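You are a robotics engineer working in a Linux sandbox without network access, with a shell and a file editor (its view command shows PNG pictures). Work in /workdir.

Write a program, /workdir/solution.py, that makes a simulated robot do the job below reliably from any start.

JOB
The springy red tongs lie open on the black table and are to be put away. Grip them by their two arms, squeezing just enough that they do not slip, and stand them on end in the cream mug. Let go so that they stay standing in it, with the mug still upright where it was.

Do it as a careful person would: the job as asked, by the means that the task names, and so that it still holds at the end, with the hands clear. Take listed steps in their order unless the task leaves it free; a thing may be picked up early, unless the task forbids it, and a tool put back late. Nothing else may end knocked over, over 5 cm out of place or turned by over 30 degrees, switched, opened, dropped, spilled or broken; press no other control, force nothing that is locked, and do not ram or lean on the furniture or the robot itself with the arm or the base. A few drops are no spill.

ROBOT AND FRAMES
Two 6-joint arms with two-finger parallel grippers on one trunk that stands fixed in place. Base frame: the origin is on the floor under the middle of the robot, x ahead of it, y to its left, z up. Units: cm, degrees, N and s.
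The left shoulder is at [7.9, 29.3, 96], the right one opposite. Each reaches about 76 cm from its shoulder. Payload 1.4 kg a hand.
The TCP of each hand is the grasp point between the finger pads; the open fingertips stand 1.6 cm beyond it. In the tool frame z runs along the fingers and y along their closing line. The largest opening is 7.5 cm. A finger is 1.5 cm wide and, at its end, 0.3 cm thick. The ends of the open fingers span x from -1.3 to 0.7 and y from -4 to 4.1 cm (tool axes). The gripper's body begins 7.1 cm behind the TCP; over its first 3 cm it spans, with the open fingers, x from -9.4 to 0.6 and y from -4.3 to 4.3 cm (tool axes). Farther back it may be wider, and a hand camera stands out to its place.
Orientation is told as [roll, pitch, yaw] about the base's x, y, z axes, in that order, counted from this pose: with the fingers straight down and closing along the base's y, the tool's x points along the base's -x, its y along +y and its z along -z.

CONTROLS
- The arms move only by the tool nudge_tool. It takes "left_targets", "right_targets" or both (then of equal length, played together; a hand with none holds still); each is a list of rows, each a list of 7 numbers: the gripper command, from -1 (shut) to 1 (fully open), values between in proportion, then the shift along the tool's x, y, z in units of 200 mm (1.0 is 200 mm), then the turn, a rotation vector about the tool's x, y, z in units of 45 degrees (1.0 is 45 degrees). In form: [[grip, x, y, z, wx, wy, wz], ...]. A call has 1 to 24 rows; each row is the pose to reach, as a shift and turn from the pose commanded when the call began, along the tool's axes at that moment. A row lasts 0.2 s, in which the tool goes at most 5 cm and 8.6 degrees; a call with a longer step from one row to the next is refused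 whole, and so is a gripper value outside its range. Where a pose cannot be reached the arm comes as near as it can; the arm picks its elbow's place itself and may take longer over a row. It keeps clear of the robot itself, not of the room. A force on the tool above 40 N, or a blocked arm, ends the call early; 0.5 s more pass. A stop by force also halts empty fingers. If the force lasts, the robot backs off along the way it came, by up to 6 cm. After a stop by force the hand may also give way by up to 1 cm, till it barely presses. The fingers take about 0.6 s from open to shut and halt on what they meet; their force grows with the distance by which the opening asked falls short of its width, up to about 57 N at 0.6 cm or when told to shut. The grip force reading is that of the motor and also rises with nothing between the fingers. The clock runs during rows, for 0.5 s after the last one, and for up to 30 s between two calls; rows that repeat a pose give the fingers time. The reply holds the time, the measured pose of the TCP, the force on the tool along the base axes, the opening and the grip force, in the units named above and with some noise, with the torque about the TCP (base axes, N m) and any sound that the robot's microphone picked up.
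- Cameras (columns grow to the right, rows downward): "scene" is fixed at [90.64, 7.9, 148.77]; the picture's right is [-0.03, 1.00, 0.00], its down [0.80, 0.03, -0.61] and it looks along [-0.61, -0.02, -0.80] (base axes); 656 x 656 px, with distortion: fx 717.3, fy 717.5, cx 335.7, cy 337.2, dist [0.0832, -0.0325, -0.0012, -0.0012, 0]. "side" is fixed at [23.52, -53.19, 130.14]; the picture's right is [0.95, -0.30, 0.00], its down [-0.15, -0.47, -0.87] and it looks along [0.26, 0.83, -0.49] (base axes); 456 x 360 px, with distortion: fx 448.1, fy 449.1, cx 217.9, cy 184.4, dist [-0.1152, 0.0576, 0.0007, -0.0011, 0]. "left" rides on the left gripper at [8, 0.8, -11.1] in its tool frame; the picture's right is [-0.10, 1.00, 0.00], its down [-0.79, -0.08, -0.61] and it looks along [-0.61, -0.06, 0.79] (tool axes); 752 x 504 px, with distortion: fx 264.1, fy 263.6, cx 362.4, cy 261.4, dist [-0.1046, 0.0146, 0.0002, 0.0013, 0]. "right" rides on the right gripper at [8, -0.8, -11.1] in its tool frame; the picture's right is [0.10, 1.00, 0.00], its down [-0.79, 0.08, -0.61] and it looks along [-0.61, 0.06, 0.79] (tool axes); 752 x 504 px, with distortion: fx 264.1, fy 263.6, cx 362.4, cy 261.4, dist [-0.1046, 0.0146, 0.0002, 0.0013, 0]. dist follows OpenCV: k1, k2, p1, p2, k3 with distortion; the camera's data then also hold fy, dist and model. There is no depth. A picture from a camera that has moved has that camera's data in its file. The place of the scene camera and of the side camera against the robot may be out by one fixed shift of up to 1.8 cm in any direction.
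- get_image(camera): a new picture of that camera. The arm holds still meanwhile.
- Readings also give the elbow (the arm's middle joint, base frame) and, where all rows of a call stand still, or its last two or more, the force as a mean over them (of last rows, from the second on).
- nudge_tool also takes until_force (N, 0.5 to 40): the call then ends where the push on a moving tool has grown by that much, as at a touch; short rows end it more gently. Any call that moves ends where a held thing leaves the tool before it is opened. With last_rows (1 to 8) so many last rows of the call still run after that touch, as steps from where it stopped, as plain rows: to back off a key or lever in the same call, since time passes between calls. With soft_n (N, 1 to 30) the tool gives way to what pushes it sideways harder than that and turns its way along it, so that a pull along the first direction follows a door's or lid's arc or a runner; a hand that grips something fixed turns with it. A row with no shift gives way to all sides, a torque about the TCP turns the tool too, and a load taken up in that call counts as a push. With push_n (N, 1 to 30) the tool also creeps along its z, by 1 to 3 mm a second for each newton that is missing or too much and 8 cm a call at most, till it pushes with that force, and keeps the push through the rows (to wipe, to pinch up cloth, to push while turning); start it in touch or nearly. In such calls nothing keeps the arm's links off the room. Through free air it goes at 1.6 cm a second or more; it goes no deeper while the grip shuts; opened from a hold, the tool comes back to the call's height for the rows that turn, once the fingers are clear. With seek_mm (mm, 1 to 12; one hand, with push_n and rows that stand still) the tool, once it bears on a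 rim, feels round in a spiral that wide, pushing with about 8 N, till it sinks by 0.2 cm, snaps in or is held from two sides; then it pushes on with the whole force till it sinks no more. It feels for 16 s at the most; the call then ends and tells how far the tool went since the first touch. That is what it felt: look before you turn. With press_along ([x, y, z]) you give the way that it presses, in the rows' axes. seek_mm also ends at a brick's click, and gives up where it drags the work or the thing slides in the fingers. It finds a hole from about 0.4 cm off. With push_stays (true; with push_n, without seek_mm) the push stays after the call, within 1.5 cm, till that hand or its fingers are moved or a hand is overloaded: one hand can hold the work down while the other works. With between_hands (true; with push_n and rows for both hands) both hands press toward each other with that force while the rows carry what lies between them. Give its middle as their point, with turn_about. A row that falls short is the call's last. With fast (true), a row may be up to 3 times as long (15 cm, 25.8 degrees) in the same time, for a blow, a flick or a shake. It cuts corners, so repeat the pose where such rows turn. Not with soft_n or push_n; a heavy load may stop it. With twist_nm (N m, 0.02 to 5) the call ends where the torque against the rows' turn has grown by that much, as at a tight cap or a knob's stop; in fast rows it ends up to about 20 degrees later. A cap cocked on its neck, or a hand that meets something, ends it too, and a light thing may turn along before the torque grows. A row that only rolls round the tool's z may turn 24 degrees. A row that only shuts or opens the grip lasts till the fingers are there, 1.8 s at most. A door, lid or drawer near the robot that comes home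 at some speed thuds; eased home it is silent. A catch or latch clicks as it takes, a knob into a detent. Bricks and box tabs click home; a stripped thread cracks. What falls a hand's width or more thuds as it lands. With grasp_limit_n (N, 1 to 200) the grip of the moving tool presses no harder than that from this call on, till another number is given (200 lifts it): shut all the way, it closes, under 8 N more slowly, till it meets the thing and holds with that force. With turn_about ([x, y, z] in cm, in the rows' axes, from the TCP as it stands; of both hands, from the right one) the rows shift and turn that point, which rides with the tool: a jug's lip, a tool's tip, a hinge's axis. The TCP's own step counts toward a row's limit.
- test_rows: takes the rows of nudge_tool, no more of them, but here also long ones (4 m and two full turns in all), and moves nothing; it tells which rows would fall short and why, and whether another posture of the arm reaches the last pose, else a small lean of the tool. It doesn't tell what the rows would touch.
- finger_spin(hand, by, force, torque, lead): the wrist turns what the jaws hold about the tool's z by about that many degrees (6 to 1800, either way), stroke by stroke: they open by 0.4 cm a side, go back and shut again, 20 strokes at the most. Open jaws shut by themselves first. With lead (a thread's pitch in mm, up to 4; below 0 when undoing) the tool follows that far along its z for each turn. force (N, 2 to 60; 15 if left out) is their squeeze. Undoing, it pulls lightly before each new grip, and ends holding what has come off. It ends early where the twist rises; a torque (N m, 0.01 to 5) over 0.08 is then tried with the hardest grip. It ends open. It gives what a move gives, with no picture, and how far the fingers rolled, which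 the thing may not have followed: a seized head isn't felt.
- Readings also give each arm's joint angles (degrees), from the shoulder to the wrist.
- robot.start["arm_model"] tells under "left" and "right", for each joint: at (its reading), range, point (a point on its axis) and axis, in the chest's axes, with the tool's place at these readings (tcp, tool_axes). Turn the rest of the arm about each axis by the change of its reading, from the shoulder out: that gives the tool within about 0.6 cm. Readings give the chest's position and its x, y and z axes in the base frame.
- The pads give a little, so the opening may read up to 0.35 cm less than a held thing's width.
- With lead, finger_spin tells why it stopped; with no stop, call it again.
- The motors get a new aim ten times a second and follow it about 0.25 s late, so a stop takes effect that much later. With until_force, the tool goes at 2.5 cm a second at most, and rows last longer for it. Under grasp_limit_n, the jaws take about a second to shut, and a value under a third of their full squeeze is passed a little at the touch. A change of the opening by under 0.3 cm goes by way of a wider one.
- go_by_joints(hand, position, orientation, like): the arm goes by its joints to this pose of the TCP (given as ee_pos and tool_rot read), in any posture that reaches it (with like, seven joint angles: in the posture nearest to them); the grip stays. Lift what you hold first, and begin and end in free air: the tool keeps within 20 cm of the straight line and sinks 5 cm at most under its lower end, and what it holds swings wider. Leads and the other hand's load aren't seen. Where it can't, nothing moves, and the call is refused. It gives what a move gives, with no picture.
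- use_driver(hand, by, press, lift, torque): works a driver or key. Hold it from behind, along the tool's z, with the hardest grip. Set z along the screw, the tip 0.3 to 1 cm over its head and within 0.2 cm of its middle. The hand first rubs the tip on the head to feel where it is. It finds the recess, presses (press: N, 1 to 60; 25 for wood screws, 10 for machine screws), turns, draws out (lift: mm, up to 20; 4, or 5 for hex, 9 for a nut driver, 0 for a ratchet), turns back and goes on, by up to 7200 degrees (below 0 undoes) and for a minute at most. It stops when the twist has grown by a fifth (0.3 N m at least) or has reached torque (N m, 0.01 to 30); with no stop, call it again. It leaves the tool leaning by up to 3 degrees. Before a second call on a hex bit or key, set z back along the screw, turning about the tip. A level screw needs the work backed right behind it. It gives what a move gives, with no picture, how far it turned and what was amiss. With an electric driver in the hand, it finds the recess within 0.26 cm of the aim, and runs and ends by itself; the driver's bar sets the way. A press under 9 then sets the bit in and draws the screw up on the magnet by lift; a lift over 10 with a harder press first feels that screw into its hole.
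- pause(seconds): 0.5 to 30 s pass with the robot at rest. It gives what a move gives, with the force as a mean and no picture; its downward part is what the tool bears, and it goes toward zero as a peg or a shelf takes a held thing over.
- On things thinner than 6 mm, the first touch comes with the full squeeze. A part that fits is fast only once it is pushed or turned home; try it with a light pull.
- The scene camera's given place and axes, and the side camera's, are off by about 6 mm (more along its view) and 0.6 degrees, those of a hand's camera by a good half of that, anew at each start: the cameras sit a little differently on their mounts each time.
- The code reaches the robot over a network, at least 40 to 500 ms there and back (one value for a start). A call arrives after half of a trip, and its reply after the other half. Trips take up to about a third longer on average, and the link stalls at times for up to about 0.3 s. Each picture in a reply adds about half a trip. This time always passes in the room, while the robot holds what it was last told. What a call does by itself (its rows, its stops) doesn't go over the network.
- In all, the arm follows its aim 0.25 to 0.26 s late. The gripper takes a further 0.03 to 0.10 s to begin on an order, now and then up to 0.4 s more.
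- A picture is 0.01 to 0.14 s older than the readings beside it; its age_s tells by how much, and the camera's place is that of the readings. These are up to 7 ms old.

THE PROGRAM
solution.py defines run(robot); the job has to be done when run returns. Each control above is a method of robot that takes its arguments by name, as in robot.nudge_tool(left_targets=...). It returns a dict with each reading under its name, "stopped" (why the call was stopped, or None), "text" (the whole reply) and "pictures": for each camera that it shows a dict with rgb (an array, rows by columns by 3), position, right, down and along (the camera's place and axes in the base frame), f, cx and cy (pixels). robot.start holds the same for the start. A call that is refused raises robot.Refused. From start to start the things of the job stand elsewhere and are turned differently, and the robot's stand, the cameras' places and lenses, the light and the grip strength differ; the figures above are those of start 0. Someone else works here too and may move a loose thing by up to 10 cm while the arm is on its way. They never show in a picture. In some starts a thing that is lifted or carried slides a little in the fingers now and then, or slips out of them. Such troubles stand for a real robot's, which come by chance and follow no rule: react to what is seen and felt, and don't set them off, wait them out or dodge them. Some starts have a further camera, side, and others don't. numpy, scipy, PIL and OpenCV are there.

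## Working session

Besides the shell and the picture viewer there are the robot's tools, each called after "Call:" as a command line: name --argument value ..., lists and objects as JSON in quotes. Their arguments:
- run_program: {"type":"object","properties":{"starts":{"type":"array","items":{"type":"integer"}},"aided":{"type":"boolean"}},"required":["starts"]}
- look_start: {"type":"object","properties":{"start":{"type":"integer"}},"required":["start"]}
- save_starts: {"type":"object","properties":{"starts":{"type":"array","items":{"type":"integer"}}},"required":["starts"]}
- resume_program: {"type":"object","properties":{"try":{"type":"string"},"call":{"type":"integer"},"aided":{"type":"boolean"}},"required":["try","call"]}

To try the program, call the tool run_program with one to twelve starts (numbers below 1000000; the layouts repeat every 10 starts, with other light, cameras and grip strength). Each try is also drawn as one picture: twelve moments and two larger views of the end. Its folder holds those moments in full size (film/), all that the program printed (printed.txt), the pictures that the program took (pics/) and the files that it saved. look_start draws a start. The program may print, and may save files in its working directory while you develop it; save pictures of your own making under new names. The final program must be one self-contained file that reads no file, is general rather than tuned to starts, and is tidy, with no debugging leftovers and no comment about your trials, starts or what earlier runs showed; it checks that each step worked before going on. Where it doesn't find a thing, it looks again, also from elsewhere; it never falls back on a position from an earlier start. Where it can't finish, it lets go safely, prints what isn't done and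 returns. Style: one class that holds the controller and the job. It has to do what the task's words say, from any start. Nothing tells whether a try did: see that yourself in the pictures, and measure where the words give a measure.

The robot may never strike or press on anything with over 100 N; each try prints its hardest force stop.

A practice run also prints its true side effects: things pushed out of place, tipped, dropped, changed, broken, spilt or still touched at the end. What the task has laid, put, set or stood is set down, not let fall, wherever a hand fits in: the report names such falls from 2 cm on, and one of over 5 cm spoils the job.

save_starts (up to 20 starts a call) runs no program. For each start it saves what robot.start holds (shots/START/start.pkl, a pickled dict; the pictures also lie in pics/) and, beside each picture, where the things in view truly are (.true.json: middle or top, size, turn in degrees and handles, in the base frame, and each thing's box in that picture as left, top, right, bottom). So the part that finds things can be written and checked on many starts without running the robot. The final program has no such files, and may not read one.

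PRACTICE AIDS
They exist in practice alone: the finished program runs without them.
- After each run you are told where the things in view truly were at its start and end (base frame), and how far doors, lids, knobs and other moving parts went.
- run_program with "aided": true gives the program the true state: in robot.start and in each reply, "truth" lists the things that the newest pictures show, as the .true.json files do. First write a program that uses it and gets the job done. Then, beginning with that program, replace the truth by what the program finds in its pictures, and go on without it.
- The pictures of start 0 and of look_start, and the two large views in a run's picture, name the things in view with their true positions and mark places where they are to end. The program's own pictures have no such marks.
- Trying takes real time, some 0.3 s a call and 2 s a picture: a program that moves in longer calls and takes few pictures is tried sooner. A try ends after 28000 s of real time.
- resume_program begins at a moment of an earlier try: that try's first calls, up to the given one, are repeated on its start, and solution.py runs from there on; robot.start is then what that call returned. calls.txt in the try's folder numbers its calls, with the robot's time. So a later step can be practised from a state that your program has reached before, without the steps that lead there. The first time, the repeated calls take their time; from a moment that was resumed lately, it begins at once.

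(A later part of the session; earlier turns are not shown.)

```bash
cd /workdir && cat dev/mont.py && sed -n 1,420p solution.py
```

```text
import sys,cv2,numpy as np
out,cols,w=sys.argv[1],int(sys.argv[2]),int(sys.argv[3]); fs=sys.argv[4:]
ims=[cv2.imread(f) for f in fs]
ims=[cv2.resize(i,(w,int(i.shape[0]*w/i.shape[1])),interpolation=cv2.INTER_AREA if w<i.shape[1] else cv2.INTER_CUBIC) for i in ims]
rows=[]
for r in range(0,len(ims),cols):
    h=max(i.shape[0] for i in ims[r:r+cols]); c=np.zeros((h,w*cols,3),np.uint8)
    for k,i in enumerate(ims[r:r+cols]):
        c[:i.shape[0],k*w:k*w+w]=i; cv2.putText(c,'/'.join(fs[r+k].split('/')[-3::2])[:-4],(k*w+4,16),0,0.5,(0,255,255),1)
    rows.append(c)
cv2.imwrite(out,np.vstack(rows))
"""Stand the springy red tongs, heads down, in the cream mug.

Units are cm, degrees and N. A pose is a pair (position, rotation matrix) in the
base frame. The tongs' frame has its origin in the hinge, x towards the heads and
z along the hinge pin.
"""
from itertools import product
from types import SimpleNamespace

import cv2
import numpy as np
from scipy.optimize import least_squares
from scipy.spatial import cKDTree
from scipy.spatial.transform import Rotation

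TABLE_Z = 76.0
MUG_RADIUS, MUG_HEIGHT, MUG_FLOOR, MUG_HANDLE_REACH = 3.95, 9.5, 0.7, 7.7
TONGS_LENGTH = 19.7          # hinge to the end of the heads
TONGS_HALF_HEIGHT = 1.5      # hinge pin's middle above the table
TONGS_OPEN = 6.6             # angle of each arm when nothing squeezes them
GRIP_AT = 8.5                # from the hinge: close to the balance point, and above the mug's rim
TONGS_SHUT = 1.3             # fingers' opening round the shut tongs
SQUEEZE = 9.0                # lightest grip limit that bends the spring in
MOST_SQUEEZE = 13.0
UP = np.array([0.0, 0.0, 1.0])


def turn(axes, *angles):
    """Rotation matrices for turns about the named fixed axes, one after the other."""
    angles = np.stack(np.broadcast_arrays(*angles), -1)
    turns = Rotation.from_euler(axes, angles.reshape(-1, len(axes)), degrees=True)
    return turns.as_matrix().reshape(angles.shape[:-1] + (3, 3))


def spin(vector):
    """Rotation matrix of a rotation vector in degrees."""
    return Rotation.from_rotvec(vector, degrees=True).as_matrix()


def spin_of(matrix):
    """Rotation vector in degrees of a rotation matrix."""
    return Rotation.from_matrix(matrix).as_rotvec(degrees=True)


def place(points, pose):
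    """Points of a body, in the base frame, for one pose or for a stack of poses."""
    position, rotation = pose
    return points @ np.swapaxes(rotation, -1, -2) + np.asarray(position)[..., None, :]


def chain(outer, inner):
    """The pose that lies at `inner` in the frame of `outer`; either may be a stack."""
    return outer[0] + (outer[1] @ np.asarray(inner[0])[..., None])[..., 0], outer[1] @ inner[1]


def inverse(pose):
    return -pose[0] @ pose[1], pose[1].T


def shifted(pose, by):
    return pose[0] + by, pose[1]


def backed(pose, by):
    """A tool's pose, drawn back along its fingers."""
    return shifted(pose, -by * pose[1][..., 2])


def halfway(one, other):
    return (one[0] + other[0]) / 2, spin(spin_of(other[1] @ one[1].T) / 2) @ one[1]


def distance(one, other):
    """How far apart two poses (or stacks of them) are, with two degrees counting as a centimetre."""
    twist = spin_of(one[1] @ np.swapaxes(other[1], -1, -2))
    return np.maximum(np.linalg.norm(one[0] - other[0], axis=-1), np.linalg.norm(twist, axis=-1) / 2)


def circle(radius, count):
    angle = np.linspace(0, 2 * np.pi, count, endpoint=False)
    return radius * np.c_[np.cos(angle), np.sin(angle), np.zeros(count)]


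def grid(*axes):
    """Every combination of the given values, one a row."""
    return np.stack(np.meshgrid(*axes, indexing="ij"), -1).reshape(-1, len(axes))


# ---------------------------------------------------------------- shapes

def tongs_parts(opening):
    """The red parts of the tongs, each as the corners of a convex body."""
    grip = np.array([[s, 0.58 + t, w * h] for s, h in ((1.57, 0.84), (12.1, 0.76))
                     for t in (-0.22, 0.22) for w in (-1, 1)])
    oval = circle(1, 16)[:, [0, 2, 1]] * [1.65, 0, 1.42] + [TONGS_LENGTH - 1.65, 0.37, 0]
    neck = [[15.67, 0.51, -0.55], [15.67, 0.51, 0.55]]
    head = np.vstack([np.vstack([oval, neck]) + [0, t, 0] for t in (-0.12, 0.12)])
    parts = [np.vstack([circle(0.84, 16) + [-1.32, 0, w] for w in (-0.06, 0.06)])]
    for side in (-1, 1):
        swing = turn("z", side * opening).T
        parts += [grip * [1, side, 1] @ swing, head * [1, side, 1] @ swing,
                  np.vstack([circle(0.8, 16) + [0, 0, side * w] for w in (1.02, 1.44)])]
    return parts


MUG_PARTS = [np.vstack([circle(radius, 40) + [0, 0, z] for radius, z in
                        ((3.45, 0.0), (3.85, 0.7), (3.92, 2.0), (MUG_RADIUS, MUG_HEIGHT))])]

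# The outer and the rear edge of a finger in the tool frame, with y counted from its pad.
FINGER_EDGES = (np.c_[np.full(13, 0.6),
                      [0.39, 0.48, 0.55, 0.63, 0.76, 0.92, 1.12, 1.34, 1.56, 1.78, 1.98, 2.17, 2.36],
                      np.linspace(1, -5, 13)],
                np.linspace([-1.52, 0, 0.5], [-3.69, 0, -3.0], 8))


def lying_parts(on_one_arm):
    """The open tongs' parts as they lie on edge, or tipped onto one arm at the same place."""
    tipped = np.array([0, 0, 0.85 - TONGS_HALF_HEIGHT]), turn("xy", 90, -TONGS_OPEN)
    return [place(part, tipped) if on_one_arm else part for part in tongs_parts(TONGS_OPEN)]


def lying(x, y, yaw):
    """Pose of tongs that lie on the table with their hinge here."""
    return np.array([x, y, TABLE_Z + TONGS_HALF_HEIGHT]), turn("z", yaw)


def bearings(origins, xy):
    """Level unit vectors from each origin towards a place."""
    towards = xy - np.reshape(origins, (-1, 3))[:, :2]
    return towards / np.linalg.norm(towards, axis=1, keepdims=True)


def standing(xy):
    """Pose of a mug that stands here."""
    return np.array([xy[0], xy[1], TABLE_Z]), np.eye(3)


# ---------------------------------------------------------------- pictures

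RED_HALO = 0.6         # pixels by which red spreads past its true outline
OUTLINE_POINTS = 160   # points spread over a body's outline
MOUNT_SHIFTS = grid(*[np.arange(-1.4, 1.41, 0.1)] * 3)   # of a hand's camera from its given place


def make_view(picture, tcp=None):
    """Camera data and colour maps of a picture; tcp is given for a hand's camera."""
    rgb = cv2.GaussianBlur(np.asarray(picture["rgb"], np.float32), (0, 0), 0.7)
    grey = (np.ptp(rgb, axis=2) < 0.25 * rgb.max(2)) & (rgb[..., 1] > 30) & (rgb[..., 1] < 220)
    if grey.any():
        rgb = rgb / np.median(rgb[grey] / rgb[grey][:, 1:2], axis=0)
    r, g, b = np.moveaxis(rgb, 2, 0)
    ruddy = (r - np.maximum(g, b)) / (r + 15)
    off_hue = np.maximum(np.abs(g - b - 0.02 * r) - 0.015 * r - 1, 0) / (r + 15)
    yellow = (np.minimum(r, g) - b) / (g + 30)
    neutral = np.clip((0.24 - np.abs(r - g) / (g + 30)) / 0.08, 0, 1)
    return SimpleNamespace(
        origin=np.array(picture["position"], float), tcp=tcp, size=np.array(r.shape[::-1]),
        axes=np.array([picture["right"], picture["down"], picture["along"]], float).T,
        focal=np.array([picture["f"], picture.get("fy", picture["f"])]),
        centre=np.array([picture["cx"], picture["cy"]]), dist=picture.get("dist", np.zeros(5)),
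        red=np.clip((ruddy - 4 * off_hue - 0.12) / 0.5, 0, 1),
        floor=((ruddy > 0.27) & (g - b > 0.055 * r)).astype(np.float32),
        cream=neutral * np.maximum(np.clip(yellow / 0.07, 0, 1), np.clip((g - 215) / 50, 0, 1)),
        tone=np.dstack([g, 3 * (g - b), r - g]) / (cv2.dilate(g, np.ones((11, 11))) + 30)[..., None],
        light=np.log(g + 20), shade=np.log(cv2.GaussianBlur(rgb, (0, 0), 0.6) + 15),
        vivid=np.ptp(rgb, axis=2) / (rgb.max(2) + 30))


def project(view, points):
    """Pixels of points in the base frame; far outside the picture for those out of sight."""
    local = (points - view.origin) @ view.axes
    depth = np.maximum(local[..., 2], 1e-3)
    x, y = local[..., 0] / depth, local[..., 1] / depth
    k1, k2, p1, p2, k3 = view.dist
    r2 = np.minimum(x * x + y * y, 4 * ((view.size / 2 / view.focal) ** 2).sum())
    gain = 1 + r2 * (k1 + r2 * (k2 + r2 * k3))
    bent = np.stack([x * gain + p2 * r2, y * gain + p1 * r2], -1)
    near = np.clip(np.stack([x, y], -1), -3, 3)
    bent += 2 * near * (near @ [p2, p1])[..., None]
    return np.clip(bent * view.focal + view.centre, -3000, 3000)


def in_picture(view, pixels, border=3):
    return ((pixels > border) & (pixels < view.size - 1 - border)).all(-1)


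def sample(image, pixels):
    """Interpolated values of a map at an array of pixels of any shape."""
    flat = pixels.reshape(-1, 2).astype(np.float32)
    padded = np.vstack([flat, np.zeros((1024 - len(flat) % 1024, 2), np.float32)])
    values = cv2.remap(image, padded.reshape(-1, 1024, 2), None, cv2.INTER_LINEAR,
                       borderMode=cv2.BORDER_REPLICATE)
    return values.reshape(len(padded), -1)[:len(flat)].reshape(pixels.shape[:-1] + image.shape[2:])


def outline(view, parts, pose):
    """Points on a body's visible outline: in its own frame, as pixels, and the outward normals."""
    corners = [project(view, place(part, pose)).astype(np.float32) for part in parts]
    hulls = [cv2.convexHull(c, returnPoints=False)[:, 0] for c in corners]
    step = max(0.5, sum(cv2.arcLength(c[h], True) for c, h in zip(corners, hulls)) / OUTLINE_POINTS)
    found = []
    for k, (part, corner, hull) in enumerate(zip(parts, corners, hulls)):
        sides = corner[np.roll(hull, -1)] - corner[hull]
        lengths = np.linalg.norm(sides, axis=1) + 1e-6
        ends = np.cumsum(lengths)
        along = np.arange(step / 2, ends[-1], step)
        side = np.searchsorted(ends, along)
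        back = ((ends[side] - along) / lengths[side])[:, None]
        points = back * part[hull[side]] + (1 - back) * part[np.roll(hull, -1)[side]]
        pixels = project(view, place(points, pose))
        normals = (sides / lengths[:, None])[side] @ [[0, -1], [1, 0]]
        free = [all(j == k or cv2.pointPolygonTest(c[h], tuple(p), False) < 0
                    for j, (c, h) in enumerate(zip(corners, hulls))) for p in pixels + 2 * normals]
        found.append(np.c_[points, pixels, normals][np.array(free, bool) & in_picture(view, pixels)])
    found = np.vstack(found)
    return found[:, :3], found[:, 3:5], found[:, 5:]


def red_edge(view, pixels, normals, gap=1.0):
    """How much redder it is just inside these outline pixels than just outside (0 to 1)."""
    edge = pixels + RED_HALO * normals
    return sample(view.red, edge - gap * normals) - sample(view.red, edge + gap * normals)


def mug_edge(view, pixels, normals, gap=1.2):
    """How strong a colour step lies at these outline pixels; less where the inside is darker."""
    step = sample(view.tone, pixels - gap * normals) - sample(view.tone, pixels + gap * normals)
    return 1.5 * np.sqrt(np.linalg.norm(step, axis=-1)) * np.where(step[..., 0] > 0, 1.0, 0.7) - 0.2


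def slide_outline(view, edge, pixels, normals, reach, turns=(0,), scales=(1.0,)):
    """The outline, shifted, turned and scaled in the picture to where it fits best; and its score."""
    middle, best = pixels.mean(0), (-np.inf,)
    shifts = grid(*[np.arange(-reach, reach + 0.1, 2.0)] * 2)[:, None]
    for angle, scale in product(turns, scales):
        twist = turn("z", angle)[:2, :2].T
        moved = middle + scale * (pixels - middle) @ twist
        scores = edge(view, moved[::2] + shifts, (normals @ twist)[::2], 2.0).mean(1)
        if scores.max() > best[0]:
            best = scores.max(), moved + shifts[scores.argmax()], normals @ twist
    return best[1], best[2], best[0]


def snap(view, edge, pixels, normals, reach):
    """The nearest clear edge across each outline pixel, and whether there is one."""
    offsets = np.arange(-reach, reach + 0.1, 0.25)
    strength = edge(view, pixels[:, None] + offsets[:, None] * normals[:, None], normals[:, None])
    best = (strength * (1 - 0.5 * (offsets / reach) ** 2)).argmax(1)
    clear = (strength[np.arange(len(best)), best] > 0.25) & (best > 0) & (best < len(offsets) - 1)
    return pixels + offsets[best, None] * normals, clear


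def support(view, edge, parts, pose):
    """Share of a body's outline in the picture that lies on edges, and the number of such points."""
    _, pixels, normals = outline(view, parts, pose)
    if len(pixels) < 20:
        return 0.0, 0
    clear = snap(view, edge, pixels, normals, 2.0)[1]
    return clear.mean(), clear.sum()


def mount_scores(view, tool, opening):
    """For each of the MOUNT_SHIFTS of a hand's camera, how well the fingers then fit its picture."""
    edges = [(edge + [0, opening / 2, 0]) * [1, side, 1] for edge in FINGER_EDGES for side in (-1, 1)]
    along = np.vstack([np.gradient(project(view, place(edge, tool)), axis=0) for edge in edges])
    across = 1.3 * along[:, ::-1] * [1, -1] / np.linalg.norm(along, axis=1, keepdims=True)
    pixels = project(view, place(np.vstack(edges) - MOUNT_SHIFTS[:, None], tool))
    step = sample(view.shade, pixels + across) - sample(view.shade, pixels - across)
    return np.sqrt(np.minimum(np.linalg.norm(step, axis=-1), 0.5)).mean(1)


# ---------------------------------------------------------------- finding things

WORK_AREA = (24.0, 86.0), (-48.0, 48.0)


def table_map(view, image, height, cell):
    """A picture map laid out on a level plane, with the cells' places and which are in sight."""
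    xs, ys = (np.arange(low, high, cell) for low, high in WORK_AREA)
    cells = grid(xs, ys, [height]).reshape(len(xs), len(ys), 3)
    pixels = project(view, cells)
    seen = in_picture(view, pixels)
    return sample(image, pixels) * seen, cells, seen


def guess_tongs(view, count=3, cell=0.4):
    """Likely (x, y, yaw) of tongs on the table, by laying a V over the red in a picture."""
    red, cells, _ = table_map(view, cv2.dilate(view.red, np.ones((2, 2))), TABLE_Z + TONGS_HALF_HEIGHT, cell)
    red = cv2.GaussianBlur(red, (0, 0), 0.8)
    along = np.r_[np.arange(1.5, 12.1, 0.5), np.arange(16, 19.6, 0.5)]
    marks = [(s, side * (0.55 + 0.113 * s + out), weight) for s in along for side in (-1, 1)
             for out, weight in ((0, 1), (2.6, -0.8))]
    marks += [(13.9, side * 2.1, -4) for side in (-1, 1)] + [(-1.3, 0, 4), (0, 0, 4), (-4, 0, -4)]
    marks += [(s, 0, -2) for s in (17, 18, 19)]
    marks, half, found = np.array(marks), int(14 / cell), []
    for yaw in range(0, 360, 4):
        spots = np.rint((marks[:, :2] - [9, 0]) @ turn("z", yaw)[:2, :2].T / cell).astype(int) + half
        pattern = np.zeros((2 * half + 1,) * 2, np.float32)
        np.add.at(pattern, tuple(spots.T), marks[:, 2])
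        scores = cv2.filter2D(red, -1, pattern, borderType=cv2.BORDER_CONSTANT)
        middle = cells.reshape(-1, 3)[scores.argmax()]
        found.append((scores.max(), *(middle - 9 * turn("z", yaw)[:, 0])[:2], yaw))
    guesses = []
    for score, x, y, yaw in sorted(found, reverse=True):
        if score > 8 and all(abs((yaw - other[2] + 180) % 360 - 180) > 10 for other in guesses):
            guesses.append((x, y, yaw))
    return guesses[:count]


def guess_mug(view, near=None, count=6, cell=1.0):
    """Likely (x, y) of the mug, by where a cream patch of its size stands out."""
    places = grid(*(np.arange(low, high, cell) for low, high in WORK_AREA), [TABLE_Z])
    if near is not None:
        places = places[np.linalg.norm(places[:, :2] - near, axis=1) < 16]
    places = places[in_picture(view, project(view, places + [0, 0, MUG_HEIGHT / 2]))]
    if not len(places):
        return []
    toward = view.origin - places
    steep = np.abs(toward[:, 2:]) / np.linalg.norm(toward, axis=1, keepdims=True)
    aside = np.cross(toward, UP)
    aside /= np.linalg.norm(aside, axis=1, keepdims=True) + 1e-9
    away = np.cross(aside, UP)

    def ring(grow):
        arc = circle(1, 20)[:, None]
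        rim = (arc[..., 1:2] > 0) * MUG_HEIGHT + arc[..., 1:2] * grow * np.sqrt(1 - steep ** 2)
        arcs = (MUG_RADIUS + grow) * arc[..., :1] * aside + (MUG_RADIUS + grow * steep) * arc[..., 1:2] * away
        walls = [side * (MUG_RADIUS + grow) * aside + z * UP for side in (-1, 1) for z in (2, 4, 6, 8)]
        return project(view, places + np.concatenate([arcs + rim * UP, walls]))

    cream, light = (cv2.GaussianBlur(m, (0, 0), 1.5) for m in (view.cream, view.light))
    inner, outer = ring(-1.0), ring(1.2)
    scores = (sample(cream, inner) - 0.7 * sample(cream, outer)
              + 0.5 * np.clip(sample(light, inner) - sample(light, outer), -0.3, 0.6)).mean(0)
    guesses = []
    while len(guesses) < count and scores.max() > 0.12:
        guesses.append(places[scores.argmax(), :2])
        scores[np.linalg.norm(places[:, :2] - guesses[-1], axis=1) < 3] = 0
    return guesses


def mug_likeness(view, xy):
    """How well a picture shows an upright mug here (0 to 1): its outline, colour and smooth wall."""
    _, pixels, normals = outline(view, MUG_PARTS, standing(xy))
    if len(pixels) < 30:
        return 0.0
    edges = np.clip(mug_edge(view, pixels, normals) / 0.4, 0, 1).mean()
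    inside = np.vstack([circle(radius, 12) + [0, 0, z] for radius in (1.2, 2.6) for z in (3, 7, MUG_HEIGHT)])
    pixels = project(view, place(inside, standing(xy)))
    cream = (sample(view.cream, pixels) * in_picture(view, pixels)).mean()
    facing = np.degrees(np.arctan2(*(view.origin[:2] - xy)[::-1])) + np.arange(-60, 61, 10)
    wall = place(grid([MUG_RADIUS], [0], np.arange(1.5, 8.6, 1)), (standing(xy)[0], turn("z", facing)))
    smooth = (np.abs(np.diff(sample(view.light, project(view, wall)), 2)) < 0.06).mean()
    return edges * min(1, cream / 0.5) * min(1, smooth / 0.7)


def handle_heading(views, xy):
    """Direction in which the mug's handle points, or None where no picture shows it."""
    loop = np.array([[5, 0, 8.1], [6.2, 0, 7.7], [7.1, 0, 6.6], [7.2, 0, 5.2], [6.5, 0, 3.8], [5.2, 0, 2.6]])
    headings = np.arange(0, 360, 10)
    total, weight = np.zeros(len(headings)), np.full(len(headings), 3.0)
    for view in views:
        body = cv2.convexHull(project(view, place(MUG_PARTS[0], standing(xy))).astype(np.float32))
        pixels = project(view, place(loop, (standing(xy)[0], turn("z", headings))))
        clear = np.array([[cv2.pointPolygonTest(body, tuple(p), True) < -2 for p in row] for row in pixels])
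        clear &= in_picture(view, pixels)
        total += ((sample(view.cream, pixels) - 0.3) * clear).sum(1)
        weight += clear.sum(1)
    return headings[(total / weight).argmax()]


# ---------------------------------------------------------------- measuring things

def corrected(view, error):
    """The view with its camera moved by an error: a shift, and a turn about the hand or itself."""
    pivot = view.origin if view.tcp is None else view.tcp
    twist = spin(error[3:])
    return SimpleNamespace(**{**vars(view), "axes": twist @ view.axes,
                              "origin": pivot + twist @ (view.origin - pivot) + error[:3]})


def body(parts, edge, pose, spread, pivot=(0, 0, 0), turns=(0,), reach=0):
    """A thing to be fitted: its guessed pose, and how far it may shift and turn from that (base axes)."""
    return SimpleNamespace(parts=parts, edge=edge, pose=pose, spread=np.array(spread, float),
                           pivot=place(np.array([pivot], float), pose)[0], turns=turns, reach=reach)


def moved(thing, change):
    """A thing's pose after a shift, and a turn about its pivot."""
    twist = spin(change[3:])
    return thing.pivot + twist @ (thing.pose[0] - thing.pivot) + change[:3], twist @ thing.pose[1]


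def fit(views, things, errors=None):
    """Fit the things' outlines to the pictures, and with them each camera's error.

    Returns the things' poses and the cameras' errors.
    """
    spread = np.array([t.spread for t in things] + [[1, 1, 1, 0.4, 0.4, 0.4] if v.tcp is None
                                                    else [0.6, 0.6, 0.6, 3, 3, 3] for v in views])
    free, values = spread > 0, np.zeros(spread.shape)
    if errors is not None:
        values[len(things):] = errors

    def state(vector):
        values[free] = vector * spread[free]
        return ([moved(t, change) for t, change in zip(things, values)],
                [corrected(v, error) for v, error in zip(views, values[len(things):])])

    def misfit(vector):
        poses, cameras = state(vector)
        gaps = np.concatenate([[]] + [((project(cameras[v], place(points, poses[t])) - edges) * normals).sum(1)
                                      for v, t, points, edges, normals in matches])
        return np.r_[0.6 * soft * np.sign(gaps) * np.sqrt(np.log1p((gaps / soft) ** 2)), vector]

    vector = values[free] / spread[free]
    for round_, reach in enumerate((5, 8, 5, 3, 2.5)):
        poses, cameras = state(vector)
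        matches, soft = [], 20 if round_ == 0 else reach / 2.5
        for (v, camera), (t, thing) in product(enumerate(cameras), enumerate(things)):
```

```bash
cd /workdir && sed -n 420,830p solution.py
```

```text
        for (v, camera), (t, thing) in product(enumerate(cameras), enumerate(things)):
            points, pixels, normals = outline(camera, thing.parts, poses[t])
            if len(points) < 20:
                continue
            if round_ == 0 and thing.reach:
                pixels, normals, score = slide_outline(camera, thing.edge, pixels, normals, thing.reach,
                                                       thing.turns, (0.95, 1.0, 1.05))
                if score < 0.15:
                    continue
            edges, clear = snap(camera, thing.edge, pixels, normals, reach)
            if clear.mean() > 0.15:
                matches.append((v, t, points[clear], edges[clear], normals[clear]))
        vector = least_squares(misfit, vector, max_nfev=8).x
    return state(vector)[0], values[len(things):]


def measure_lying_tongs(view, near=None):
    """Pose of the tongs on the table as one picture shows them, with that camera's error; or None."""
    def guesses():
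        if near is not None:
            yield near
        yield from (lying(*guess) for guess in guess_tongs(view))

    best = None
    for guess in guesses():
        for on_one_arm, weight, turns in ((False, 1.0, range(-4, 5, 2)), (True, 0.9, range(-9, 10, 3))):
            parts = lying_parts(on_one_arm)
            (pose,), (error,) = fit([view], [body(parts, red_edge, guess, [5, 5, 0, 0, 0, 10], (9, 0, 0), turns, 12)])
            share, count = support(corrected(view, error), red_edge, parts, pose)
            if share > 0.5 and count > 55 and (best is None or weight * share > best.share):
                best = SimpleNamespace(pose=pose, error=error, share=weight * share, count=count,
                                       on_one_arm=on_one_arm)
            if best is not None and best.share > 0.82:
                return best
    return best


def sight_mug(view, near=None):
    """Place of the mug as one picture shows it, with that camera's error; or None."""
    best = None
    for guess in guess_mug(view, near):
        (pose,), (error,) = fit([view], [body(MUG_PARTS, mug_edge, standing(guess), [5, 5, 0, 0, 0, 0], reach=10)])
        score = mug_likeness(corrected(view, error), pose[0][:2])
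        if score > 0.3 and (best is None or score > best.score):
            best = SimpleNamespace(xy=pose[0][:2], view=view, error=error, score=score)
        if score > 0.75:
            break
    return best


def measure_mug(sightings, anchor=None):
    """The upright mug where the sightings agree on it, with their views and cameras' errors; or None.

    If it is found close to the anchor it counts as standing there, and the errors take up the rest.
    """
    groups = [[other for other in sightings if np.linalg.norm(other.xy - one.xy) < 5] for one in sightings]
    votes = [sum(sighting.score ** 2 for sighting in group) for group in groups]
    if max(votes, default=0) < (0.4 if anchor is None else 0.25):
        return None
    group = groups[np.argmax(votes)]
    xy = np.average([s.xy for s in group], 0, [s.score ** 2 * (1 if s.view.tcp is None else 0.3) for s in group])
    if anchor is not None and np.linalg.norm(xy - anchor) < 3:
        xy = anchor
    views, errors = [s.view for s in group], [s.error + np.r_[xy - s.xy, 0, 0, 0, 0] for s in group]
    return SimpleNamespace(xy=xy, views=views, errors=errors,
                           handle=handle_heading(list(map(corrected, views, errors)), xy))


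def measure_over_mug(mug, guess, opening, doubt=1.0):
    """Tongs over or in the mug, which may have swung or slid from the guess; None if they aren't seen.

    The mug is fitted in the same pictures, so that the cameras' errors cancel between the two.
    """
    parts, best = tongs_parts(opening), None
    fixed = body(MUG_PARTS, mug_edge, standing(mug.xy), np.zeros(6))
    for swing, slide in ((0, 0), (14, 0), (-14, 0), (28, 0), (-28, 0), (0, 4), (0, 8)):
        twist = turn("y", swing)
        start = chain(guess, ([GRIP_AT + slide, 0, 0] - GRIP_AT * twist[:, 0], twist))
        spread = (1.0 if swing or slide else doubt) * np.array([1.2, 1.2, 1, 6, 6, 4])
        tongs = body(parts, red_edge, start, spread, (GRIP_AT, 0, 0), (-8, -4, 0, 4, 8), 36)
        (pose, _), errors = fit(mug.views, [tongs, fixed], mug.errors)
        shares = np.array([support(camera, red_edge, parts, pose)[1] / OUTLINE_POINTS
                           for camera in map(corrected, mug.views, errors)])
        if best is None or shares.sum() > 1.15 * best.shares.sum():
            best = SimpleNamespace(pose=pose, errors=errors, shares=shares)
        if (shares > 0.45).sum() >= min(2, len(shares)):
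            break
    if best.shares.max() < 0.2 or best.shares.sum() < 0.3:
        return None
    heads = best.pose[0] + TONGS_LENGTH * best.pose[1][:, 0]
    best.height, best.aside = heads[2] - TABLE_Z, np.linalg.norm(heads[:2] - mug.xy)
    best.tilt = np.degrees(np.arccos(-best.pose[1][2, 0]))
    sights = bearings([view.origin for view in mug.views], mug.xy) * np.sqrt(best.shares)[:, None]
    best.two_sided = np.linalg.eigvalsh(sights.T @ sights)[0] > 0.08
    return best


def seen_standing(mug, near):
    """Whether two of the mug's pictures show the open tongs standing on its floor, about in this pose."""
    for twist in (0, 90, 45, 135) if len(mug.views) > 1 else ():
        seen = measure_over_mug(mug, (near[0], near[1] @ turn("x", twist)), TONGS_OPEN)
        if (seen and (seen.shares > 0.25).sum() > 1 and seen.aside < 3.5 and seen.tilt < 35
                and abs(seen.height - MUG_FLOOR) < 1.2):
            return True
    return False


def table_survey(views, known):
    """Where the table begins (x; `known` if no floor shows), and the places that coloured things take up."""
    edges, taken = [], [np.zeros((0, 2))]
    for view in views:
        floor, cells, _ = table_map(view, view.floor, TABLE_Z, 0.5)
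        floor = cv2.morphologyEx((floor > 0.9).astype(np.uint8), cv2.MORPH_OPEN, np.ones((5, 15), np.uint8))
        count, labels, stats, _ = cv2.connectedComponentsWithStats(floor)
        edges += [cells[labels == k][:, 0].max() for k in range(1, count) if stats[k, cv2.CC_STAT_AREA] > 400]
        foreign = (view.vivid > 0.35) & (cv2.dilate(np.maximum(view.red, view.floor), np.ones((9, 9))) < 0.3)
        vivid = (table_map(view, foreign.astype(np.float32), TABLE_Z, 0.5)[0] > 0.9).astype(np.uint8)
        taken.append(cells[cv2.erode(vivid, np.ones((4, 4), np.uint8)) > 0][::4, :2])
    return SimpleNamespace(edge=max(edges, default=known), taken=np.vstack(taken))


# ---------------------------------------------------------------- the arms

JOINTS = [0, 1, 3, 4, 5, 6]   # the third of the seven readings is a fixed joint
FINGERS_DOWN = np.diag([-1.0, 1.0, -1.0])
HAND_CAMERA = np.array([8, 0, -11.1])

# Balls (x, y, z, radius) in the tool frame that cover the open fingers, the gripper and its camera.
HAND_BALLS = np.array(
    [[x, side * y, z, r] for side in (-1, 1) for x, y, z, r in
     ((-0.7, 3.4, -1.2, 1.2), (-1.5, 3.8, -3.8, 2.0), (-1.8, 4.4, -7.0, 2.4), (-6.8, 3.6, -8.0, 2.6))]
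    + [[-4.4, 0, -9.5, 4.2], [-4.4, 0, -13.5, 3.8], [-4.4, 0, -17, 4.0], [3.5, 0, -12, 1.5], [8.5, 0, -11.9, 2.2]])
TONGS_BALLS = np.array([[s, 0, 0, 1.5] for s in (-1, 3, 12, 15, TONGS_LENGTH - 1.4)])


def make_arm(start, hand):
    """An arm's joint axes and link lengths from the robot's own model of it."""
    model = start["arm_model"][hand]
    chest = np.array(start["chest position"], float), np.array(start["chest axes"], float).T
    axes = np.array(model["axis"])[JOINTS] @ chest[1].T
    low, high = np.array(model["range"])[JOINTS].T
    arm = SimpleNamespace(
        side=1 if hand == "left" else -1, at=np.array(model["at"])[JOINTS], low=low, high=high,
        axes=axes / np.linalg.norm(axes, axis=1, keepdims=True),
        points=place(np.array(model["point"])[JOINTS], chest),
        tool=chain(chest, (model["tcp"], Rotation.from_matrix(np.array(model["tool_axes"]).T).as_matrix())))
    (tcp, _), (base, shoulder, elbow, wrist, swivel, _) = forward(arm, np.array([0, 0, 90, 0, 90, 0.0]))
    forearm = wrist - elbow
    arm.base, arm.shoulder = base, np.array([shoulder[0] - base[0], shoulder[2]])
    arm.upper, arm.fore = elbow[2] - shoulder[2], np.hypot(forearm[0], forearm[2])
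    arm.crook = np.arctan2(forearm[2], forearm[0])
    arm.wrist, arm.grasp = swivel[0] - wrist[0], np.array([wrist[2] - tcp[2], 0, tcp[0] - swivel[0]])
    return arm


def forward(arm, angles):
    """The tool's pose and a point on each joint's axis, for one set of joint angles or a stack."""
    pose, points = (np.zeros(angles.shape[:-1] + (3,)), np.eye(3)), []
    for k, (axis, point) in enumerate(zip(arm.axes, arm.points)):
        points.append(chain(pose, (point, np.eye(3)))[0])
        twist = spin((angles[..., k, None] - arm.at[k]) * axis)
        pose = chain(pose, (point - twist @ point, twist))
    return chain(pose, arm.tool), np.stack(points, -2)


def backward(arm, pose):
    """Joint angles for a tool pose or a stack, and their slack: degrees to spare, below 0 if out of reach."""
    position, rotation = pose
    fingers, closing = rotation[..., 2], rotation[..., 1]
    centre = position - rotation @ arm.grasp - arm.base * [1, 1, 0]
    azimuth = np.arctan2(centre[..., 1], centre[..., 0])
    outward = np.stack([np.cos(azimuth), np.sin(azimuth), 0 * azimuth], -1)
    across = np.cross(UP, outward)
    pitch = np.arctan2((fingers * outward).sum(-1), fingers[..., 2])
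    out = (centre * outward).sum(-1) - arm.wrist * np.sin(pitch) - arm.shoulder[0]
    high = centre[..., 2] - arm.wrist * np.cos(pitch) - arm.shoulder[1]
    span = np.hypot(out, high)
    bend = np.arccos(np.clip((span ** 2 - arm.upper ** 2 - arm.fore ** 2) / (2 * arm.upper * arm.fore), -1, 1))
    lift = np.arctan2(out, high) - np.arctan2(arm.fore * np.sin(bend), arm.upper + arm.fore * np.cos(bend))
    sideways = (fingers * across).sum(-1)
    level = across - sideways[..., None] * fingers
    roll = np.arctan2((np.cross(level, closing) * fingers).sum(-1), (level * closing).sum(-1))
    angles = np.degrees(np.stack([
        -arm.side * azimuth, lift, bend + arm.crook, (pitch - lift - bend - arm.crook + np.pi) % (2 * np.pi) - np.pi,
        np.pi / 2 + arm.side * np.arcsin(np.clip(sideways, -1, 1)), -arm.side * roll], -1))
    slack = np.minimum(angles - arm.low, arm.high - angles) - [0, 0, 0, 0, 15, 0]
    return angles, np.minimum(slack.min(-1), 6 * (arm.upper + arm.fore - span))


def arm_balls(arm, angles, load=None):
    """Centres and radii of balls that cover an arm, and tongs that lie at `load` in its tool frame."""
    tool, points = forward(arm, angles)
    shoulder, elbow, wrist, swivel, flange = (points[..., k, :] for k in range(1, 6))
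    links = [a + share * (b - a) for a, b in ((shoulder, elbow), (elbow, wrist)) for share in (0.25, 0.5, 0.75, 1)]
    motor = swivel + 0.5 * (swivel - (flange - 3.5 * tool[1][..., 2]))
    hand = HAND_BALLS if load is None else np.vstack(
        [HAND_BALLS, np.c_[place(TONGS_BALLS[:, :3], load), TONGS_BALLS[:, 3]]])
    return (np.concatenate([np.stack(links + [motor], -2), place(hand[:, :3], tool)], -2),
            np.r_[[4.8] * len(links), 3.6, hand[:, 3]])


def room_gap(balls, mug):
    """Least gap between balls and the table, the robot's stand and the mug."""
    centres, radii = balls
    gaps = np.minimum(centres[..., 2] - TABLE_Z, np.hypot(np.maximum(centres[..., 0] - 14, 0),
                                                          np.maximum(centres[..., 2] - 90, 0)))
    if mug is not None:
        for out, radius, top in ((0, MUG_RADIUS, MUG_HEIGHT), (MUG_HANDLE_REACH - 1.5, 1.5, MUG_HEIGHT - 0.8)):
            middle = mug.xy + out * turn("z", mug.handle)[:2, 0]
            beside = np.linalg.norm(centres[..., :2] - middle, axis=-1) - radius
            gaps = np.minimum(gaps, np.hypot(np.maximum(beside, 0), np.maximum(centres[..., 2] - TABLE_Z - top, 0)))
    return (gaps - radii).min(-1)


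def ball_gap(balls, others):
    """Least gap between balls (or each set in a stack of them) and one set of other balls."""
    apart = np.linalg.norm(balls[0][..., None, :] - others[0], axis=-1)
    return (apart - balls[1][:, None] - others[1]).min((-1, -2))


# ---------------------------------------------------------------- planning

HOVER = 11.0         # the hand looks at the tongs from this far back
RIM_GAP = 6.0        # heads over the rim as they are carried there; the soft arm hangs lower
RETREAT = 8.0        # the open hand draws back this far from the standing tongs
LOOSE_OPENING = 5.4  # fingers this far apart are clear of the open tongs
SNUG_OPENING = 4.2   # and this far apart they nearly touch them


def strain(arm, pose, mug, least_slack=6.0, least_gap=0.4):
    """Cost of each pose in a stack: low with joint travel and room to spare, infinite if it won't do."""
    angles, slack = backward(arm, pose)
    cost, fits = np.full(slack.shape, np.inf), slack > least_slack
    if fits.any():
        gap = room_gap(arm_balls(arm, angles[fits]), mug)
        cost[fits] = np.where(gap > least_gap, 3 * np.exp(-slack[fits] / 9) + 3 * np.exp(-np.maximum(gap, 0)), np.inf)
    return cost


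def ready_opening(bank):
    """The fingers' opening as they go down round the arms: narrower if the hand leans, to spare the table."""
    return np.interp(np.abs(bank), [0, 20], [7.0, LOOSE_OPENING])


def grip_pose(facing, pitch, bank):
    """The tool's pose in the tongs' frame for a grip across the two arms.

    facing is 1 with the hand's camera towards the heads, -1 with it towards the hinge.
    pitch points the fingers towards the heads; bank leans the hand to one side.
    """
    rotation = turn("zyx", 90 + 90 * np.asarray(facing), -np.asarray(pitch), bank) @ FINGERS_DOWN
    tip = place(np.array([[-1.0, 0, 1.6], [0.4, 0, 1.6]]), (np.zeros(3), rotation))
    lowest = tip[..., 2].min(-1) - ready_opening(bank) / 2 * np.abs(rotation[..., 2, 1])
    back = (0.4 - TONGS_HALF_HEIGHT - lowest) / -rotation[..., 2, 2]
    return [GRIP_AT, 0, 0] + 0.3 * rotation[..., 0] - back[..., None] * rotation[..., 2], rotation


def upright(xy, heading, lean, height):
    """Pose of tongs, heads down on the mug's axis and so high over the table."""
    rotation = turn("yz", 90 + np.asarray(lean), heading)
    return np.r_[xy, TABLE_Z + height] - (TONGS_LENGTH - 3) * rotation[..., 0] + 3 * UP, rotation


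def withdrawn(pose):
    """A tool's pose after it has left the standing tongs: level backwards and a little up."""
    level = pose[1][..., 2] * [1, 1, 0]
    return shifted(pose, -RETREAT * level / np.linalg.norm(level, axis=-1, keepdims=True) + 1.5 * UP)


def plan_stand(arm, grip, mug, least_slack=6.0, heading=None):
    """The best way to stand tongs, held at `grip`, in the mug: cost, heading and lean."""
    options = grid(np.arange(0, 360, 6.0), [-8, -4, 0, 4, 8])
    low = chain(upright(mug.xy, *options.T, MUG_FLOOR), grip)
    cost = (strain(arm, low, mug, least_slack) + 0.012 * options[:, 1] ** 2
            + 0.5 * strain(arm, shifted(low, (MUG_HEIGHT + RIM_GAP) * UP), mug, least_slack)
            + 0.3 * strain(arm, withdrawn(low), mug, 2.0))
    radial = mug.xy - arm.base[:2]
    cost += 1.2 * (1 - low[1][:, :2, 2] @ radial / np.linalg.norm(radial) / np.linalg.norm(low[1][:, :2, 2], axis=1))
    if heading is not None:
        cost += np.abs((options[:, 0] - heading + 180) % 360 - 180) / 15
    best = cost.argmin()
    return SimpleNamespace(cost=cost[best], heading=options[best, 0], lean=options[best, 1])


def grip_cost(arm, tongs, options, mug, least_slack=6.0):
    """Cost of each grip (facing, pitch, bank) on lying tongs, or of one grip on a stack of them."""
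    facing, pitch, bank = np.moveaxis(np.asarray(options, float), -1, 0)
    tool = chain(tongs, grip_pose(facing, pitch, bank))
    return (strain(arm, tool, mug, least_slack, 0.0) + 0.3 * strain(arm, backed(tool, HOVER), mug, 2.0)
            + (bank / 13) ** 2 + (pitch / 30) ** 2)


def plan_rest(arms, hand, grip, mug, table, near):
    """Where this hand had best lay the tongs down so that either can then take them to the mug."""
    spots = grid(np.arange(table.edge + 6, table.edge + 25, 3), np.arange(-28, 29, 4), np.arange(0, 360, 15.0))
    rotation = turn("z", spots[:, 2])
    middles = np.c_[spots[:, :2], np.full(len(spots), TABLE_Z + TONGS_HALF_HEIGHT)]
    rest = middles - GRIP_AT * rotation[..., 0], rotation
    footprint = place(grid(np.arange(-2, 22, 3.0), [-3, 3], [0]), rest)[..., :2]
    inwards = footprint[..., 0] - table.edge
    free = ((inwards > 3) & (inwards < 27) & (np.linalg.norm(footprint - mug.xy, axis=-1) > 9)).all(1)
    if len(table.taken):
        free &= cKDTree(table.taken).query(footprint)[0].min(1) > 5
    spots, rest = spots[free], (rest[0][free], rest[1][free])
    if not len(spots):
        return SimpleNamespace(cost=np.inf)
    tool = chain(rest, grip)
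    cost = (strain(arms[hand], tool, mug, 6.0, 0.0) + 0.3 * strain(arms[hand], backed(tool, HOVER), mug, 2.0)
            + np.linalg.norm(spots[:, :2] - near[:2], axis=1) / 30)
    onward = np.full(len(spots), np.inf)
    for (name, arm), pitch in product(arms.items(), (5, 10, 15, 20)):
        stand = plan_stand(arm, grip_pose(1, pitch, 0), mug).cost + 0.2 * (name != hand)
        for bank in (-10, 0, 10) if np.isfinite(stand) else ():
            onward = np.minimum(onward, stand + grip_cost(arm, rest, (1, pitch, bank), mug, 12.0))
    best = (cost + onward).argmin()
    return SimpleNamespace(cost=cost[best] + onward[best], pose=(rest[0][best], rest[1][best]))


def plan_pick(arms, tongs, mug, table, least_slack=6.0):
    """The best hand and grip: straight to the mug if that is comfortable, else by way of a rest."""
    options = grid([1, -1], np.arange(-45, 46, 5), np.arange(-20, 21, 5))
    costs = {hand: grip_cost(arms[hand], tongs, options, mug, least_slack) for hand in arms}
    plans = [SimpleNamespace(cost=np.inf)]
    for hand, pitch in product(arms, range(0, 31, 5)):
        cost = np.where((options[:, 0] == 1) & (options[:, 1] == pitch), costs[hand], np.inf)
        if np.isfinite(cost.min()):
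            grip, stand = options[cost.argmin()], plan_stand(arms[hand], grip_pose(1, pitch, 0), mug)
            plans.append(SimpleNamespace(cost=cost.min() + stand.cost, hand=hand, grip=grip, direct=True))
    if min(plan.cost for plan in plans) > 7:
        for hand, facing in product(arms, (1, -1)):
            cost = np.where(options[:, 0] == facing, costs[hand], np.inf)
            if np.isfinite(cost.min()):
                grip = options[cost.argmin()]
                rest = plan_rest(arms, hand, grip_pose(facing, grip[1], 0), mug, table, tongs[0])
                plans.append(SimpleNamespace(cost=cost.min() + rest.cost + 1.5, hand=hand, grip=grip, direct=False))
    best = min(plans, key=lambda plan: plan.cost)
    return best if np.isfinite(best.cost) else None


def plan_watch(arm, mug, busy, seen_from):
    """A pose from which a free hand's camera sees the mug past the other arm's balls, and from a new side."""
    bearing, away, high = grid(np.arange(0, 360, 8.0), [30, 35, 41, 48, 58], [19, 25, 31]).T
    foot = standing(mug.xy)[0]
    eye = foot - away[:, None] * turn("z", bearing)[..., 0] + high[:, None] * UP
    dip = np.degrees(np.arctan2(high, away - MUG_RADIUS)) - 2
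    rotation = turn("yz", dip - 90, bearing) @ FINGERS_DOWN
    pose = eye - rotation @ HAND_CAMERA, rotation
    cost, angles = strain(arm, pose, mug, 5.0, 4.0), backward(arm, pose)[0]
    cost[pose[0][:, 0] > mug.xy[0] + 2] = np.inf
    for k in np.flatnonzero(np.isfinite(cost)):
        sight = np.vstack([np.linspace(eye[k], foot + z * UP, 20)[:-2] for z in (6, 11, 16)])
        hidden = max(0.0, 1.5 - ball_gap((sight, np.zeros(len(sight))), busy))
        gap = ball_gap(arm_balls(arm, angles[k]), busy)
        cost[k] += hidden + 3 * np.exp(-gap / 4) if gap > 4 else np.inf
    cost += 1.5 * ((bearings(eye, mug.xy) @ bearings(seen_from, mug.xy).T) ** 2).sum(1)
    cost += 3 * np.exp(-np.linalg.norm(eye[:, None] - seen_from, axis=-1) / 10).sum(1)
    best = (cost + away / 15 + np.abs(high - 25) / 20).argmin()
    return (pose[0][best], pose[1][best]) if np.isfinite(cost[best]) else None


def plan_route(arm, start, goal, mug, other, load=None):
    """Joint angles along a clear way from start to goal, above the mug's height but for its ends; or None."""
    def gaps(way):
        centres, radii = balls = arm_balls(arm, way, load)
        return np.c_[room_gap(balls, mug), ball_gap(balls, other) - 1,
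                     (centres[..., 2] - radii).min(-1) - TABLE_Z - MUG_HEIGHT + 2]

    share = np.linspace(0, 1, 61)[:, None]
    straight = start + share * (goal - start)
    first, last = gaps(straight[[0, -1]])
    climb = np.array([8, 8, 30])
    needed = np.minimum([5, 3, 5], np.minimum(first + climb * share, last + climb * (1 - share)) - 0.4)
    for raised, tucked, swung in sorted(product((0, 6, 12, 20, 30, 45), (0, 25), (0, 15, 30)), key=sum):
        for arch in (np.sin(np.pi * share), np.minimum(1, 5 * np.minimum(share, 1 - share))):
            way = np.clip(straight + arch * [-swung, -raised - tucked, tucked, 0, 0, 0], arm.low, arm.high)
            if (gaps(way) >= needed).all():
                return way
    return None


def apart(one, other):
    """How far the farther end of the tongs lies from its place in another pose."""
    ends = np.array([[0, 0, 0], [TONGS_LENGTH, 0, 0]])
    return np.linalg.norm(place(ends, one) - place(ends, other), axis=1).max()


def as_read(pose, error):
    """What the readings say when a hand with this error truly has the pose."""
    return pose[0] - error[:3], spin(error[3:]).T @ pose[1]


def as_true(pose, error):
    """The pose that a hand with this error truly has when the readings say this."""
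    return pose[0] + error[:3], spin(error[3:]) @ pose[1]


# ---------------------------------------------------------------- the job

OTHER = {"left": "right", "right": "left"}
FULL_OPENING = 7.5
ATTEMPTS = 8
# Poses of the left hand as (x, y, z, pitch, yaw); the right hand's are their mirror images.
PARK = (32, 34, 102, 15, 0)
LOOKOUTS = (38, 14, 106, 20, 0), (42, 30, 103, 15, 25), (44, 20, 97, 5, -25)


class TongsJob:
    """Drives the two arms and does the job, checking each step by camera and grip readings."""

    def __init__(self, robot):
        self.robot = robot
```

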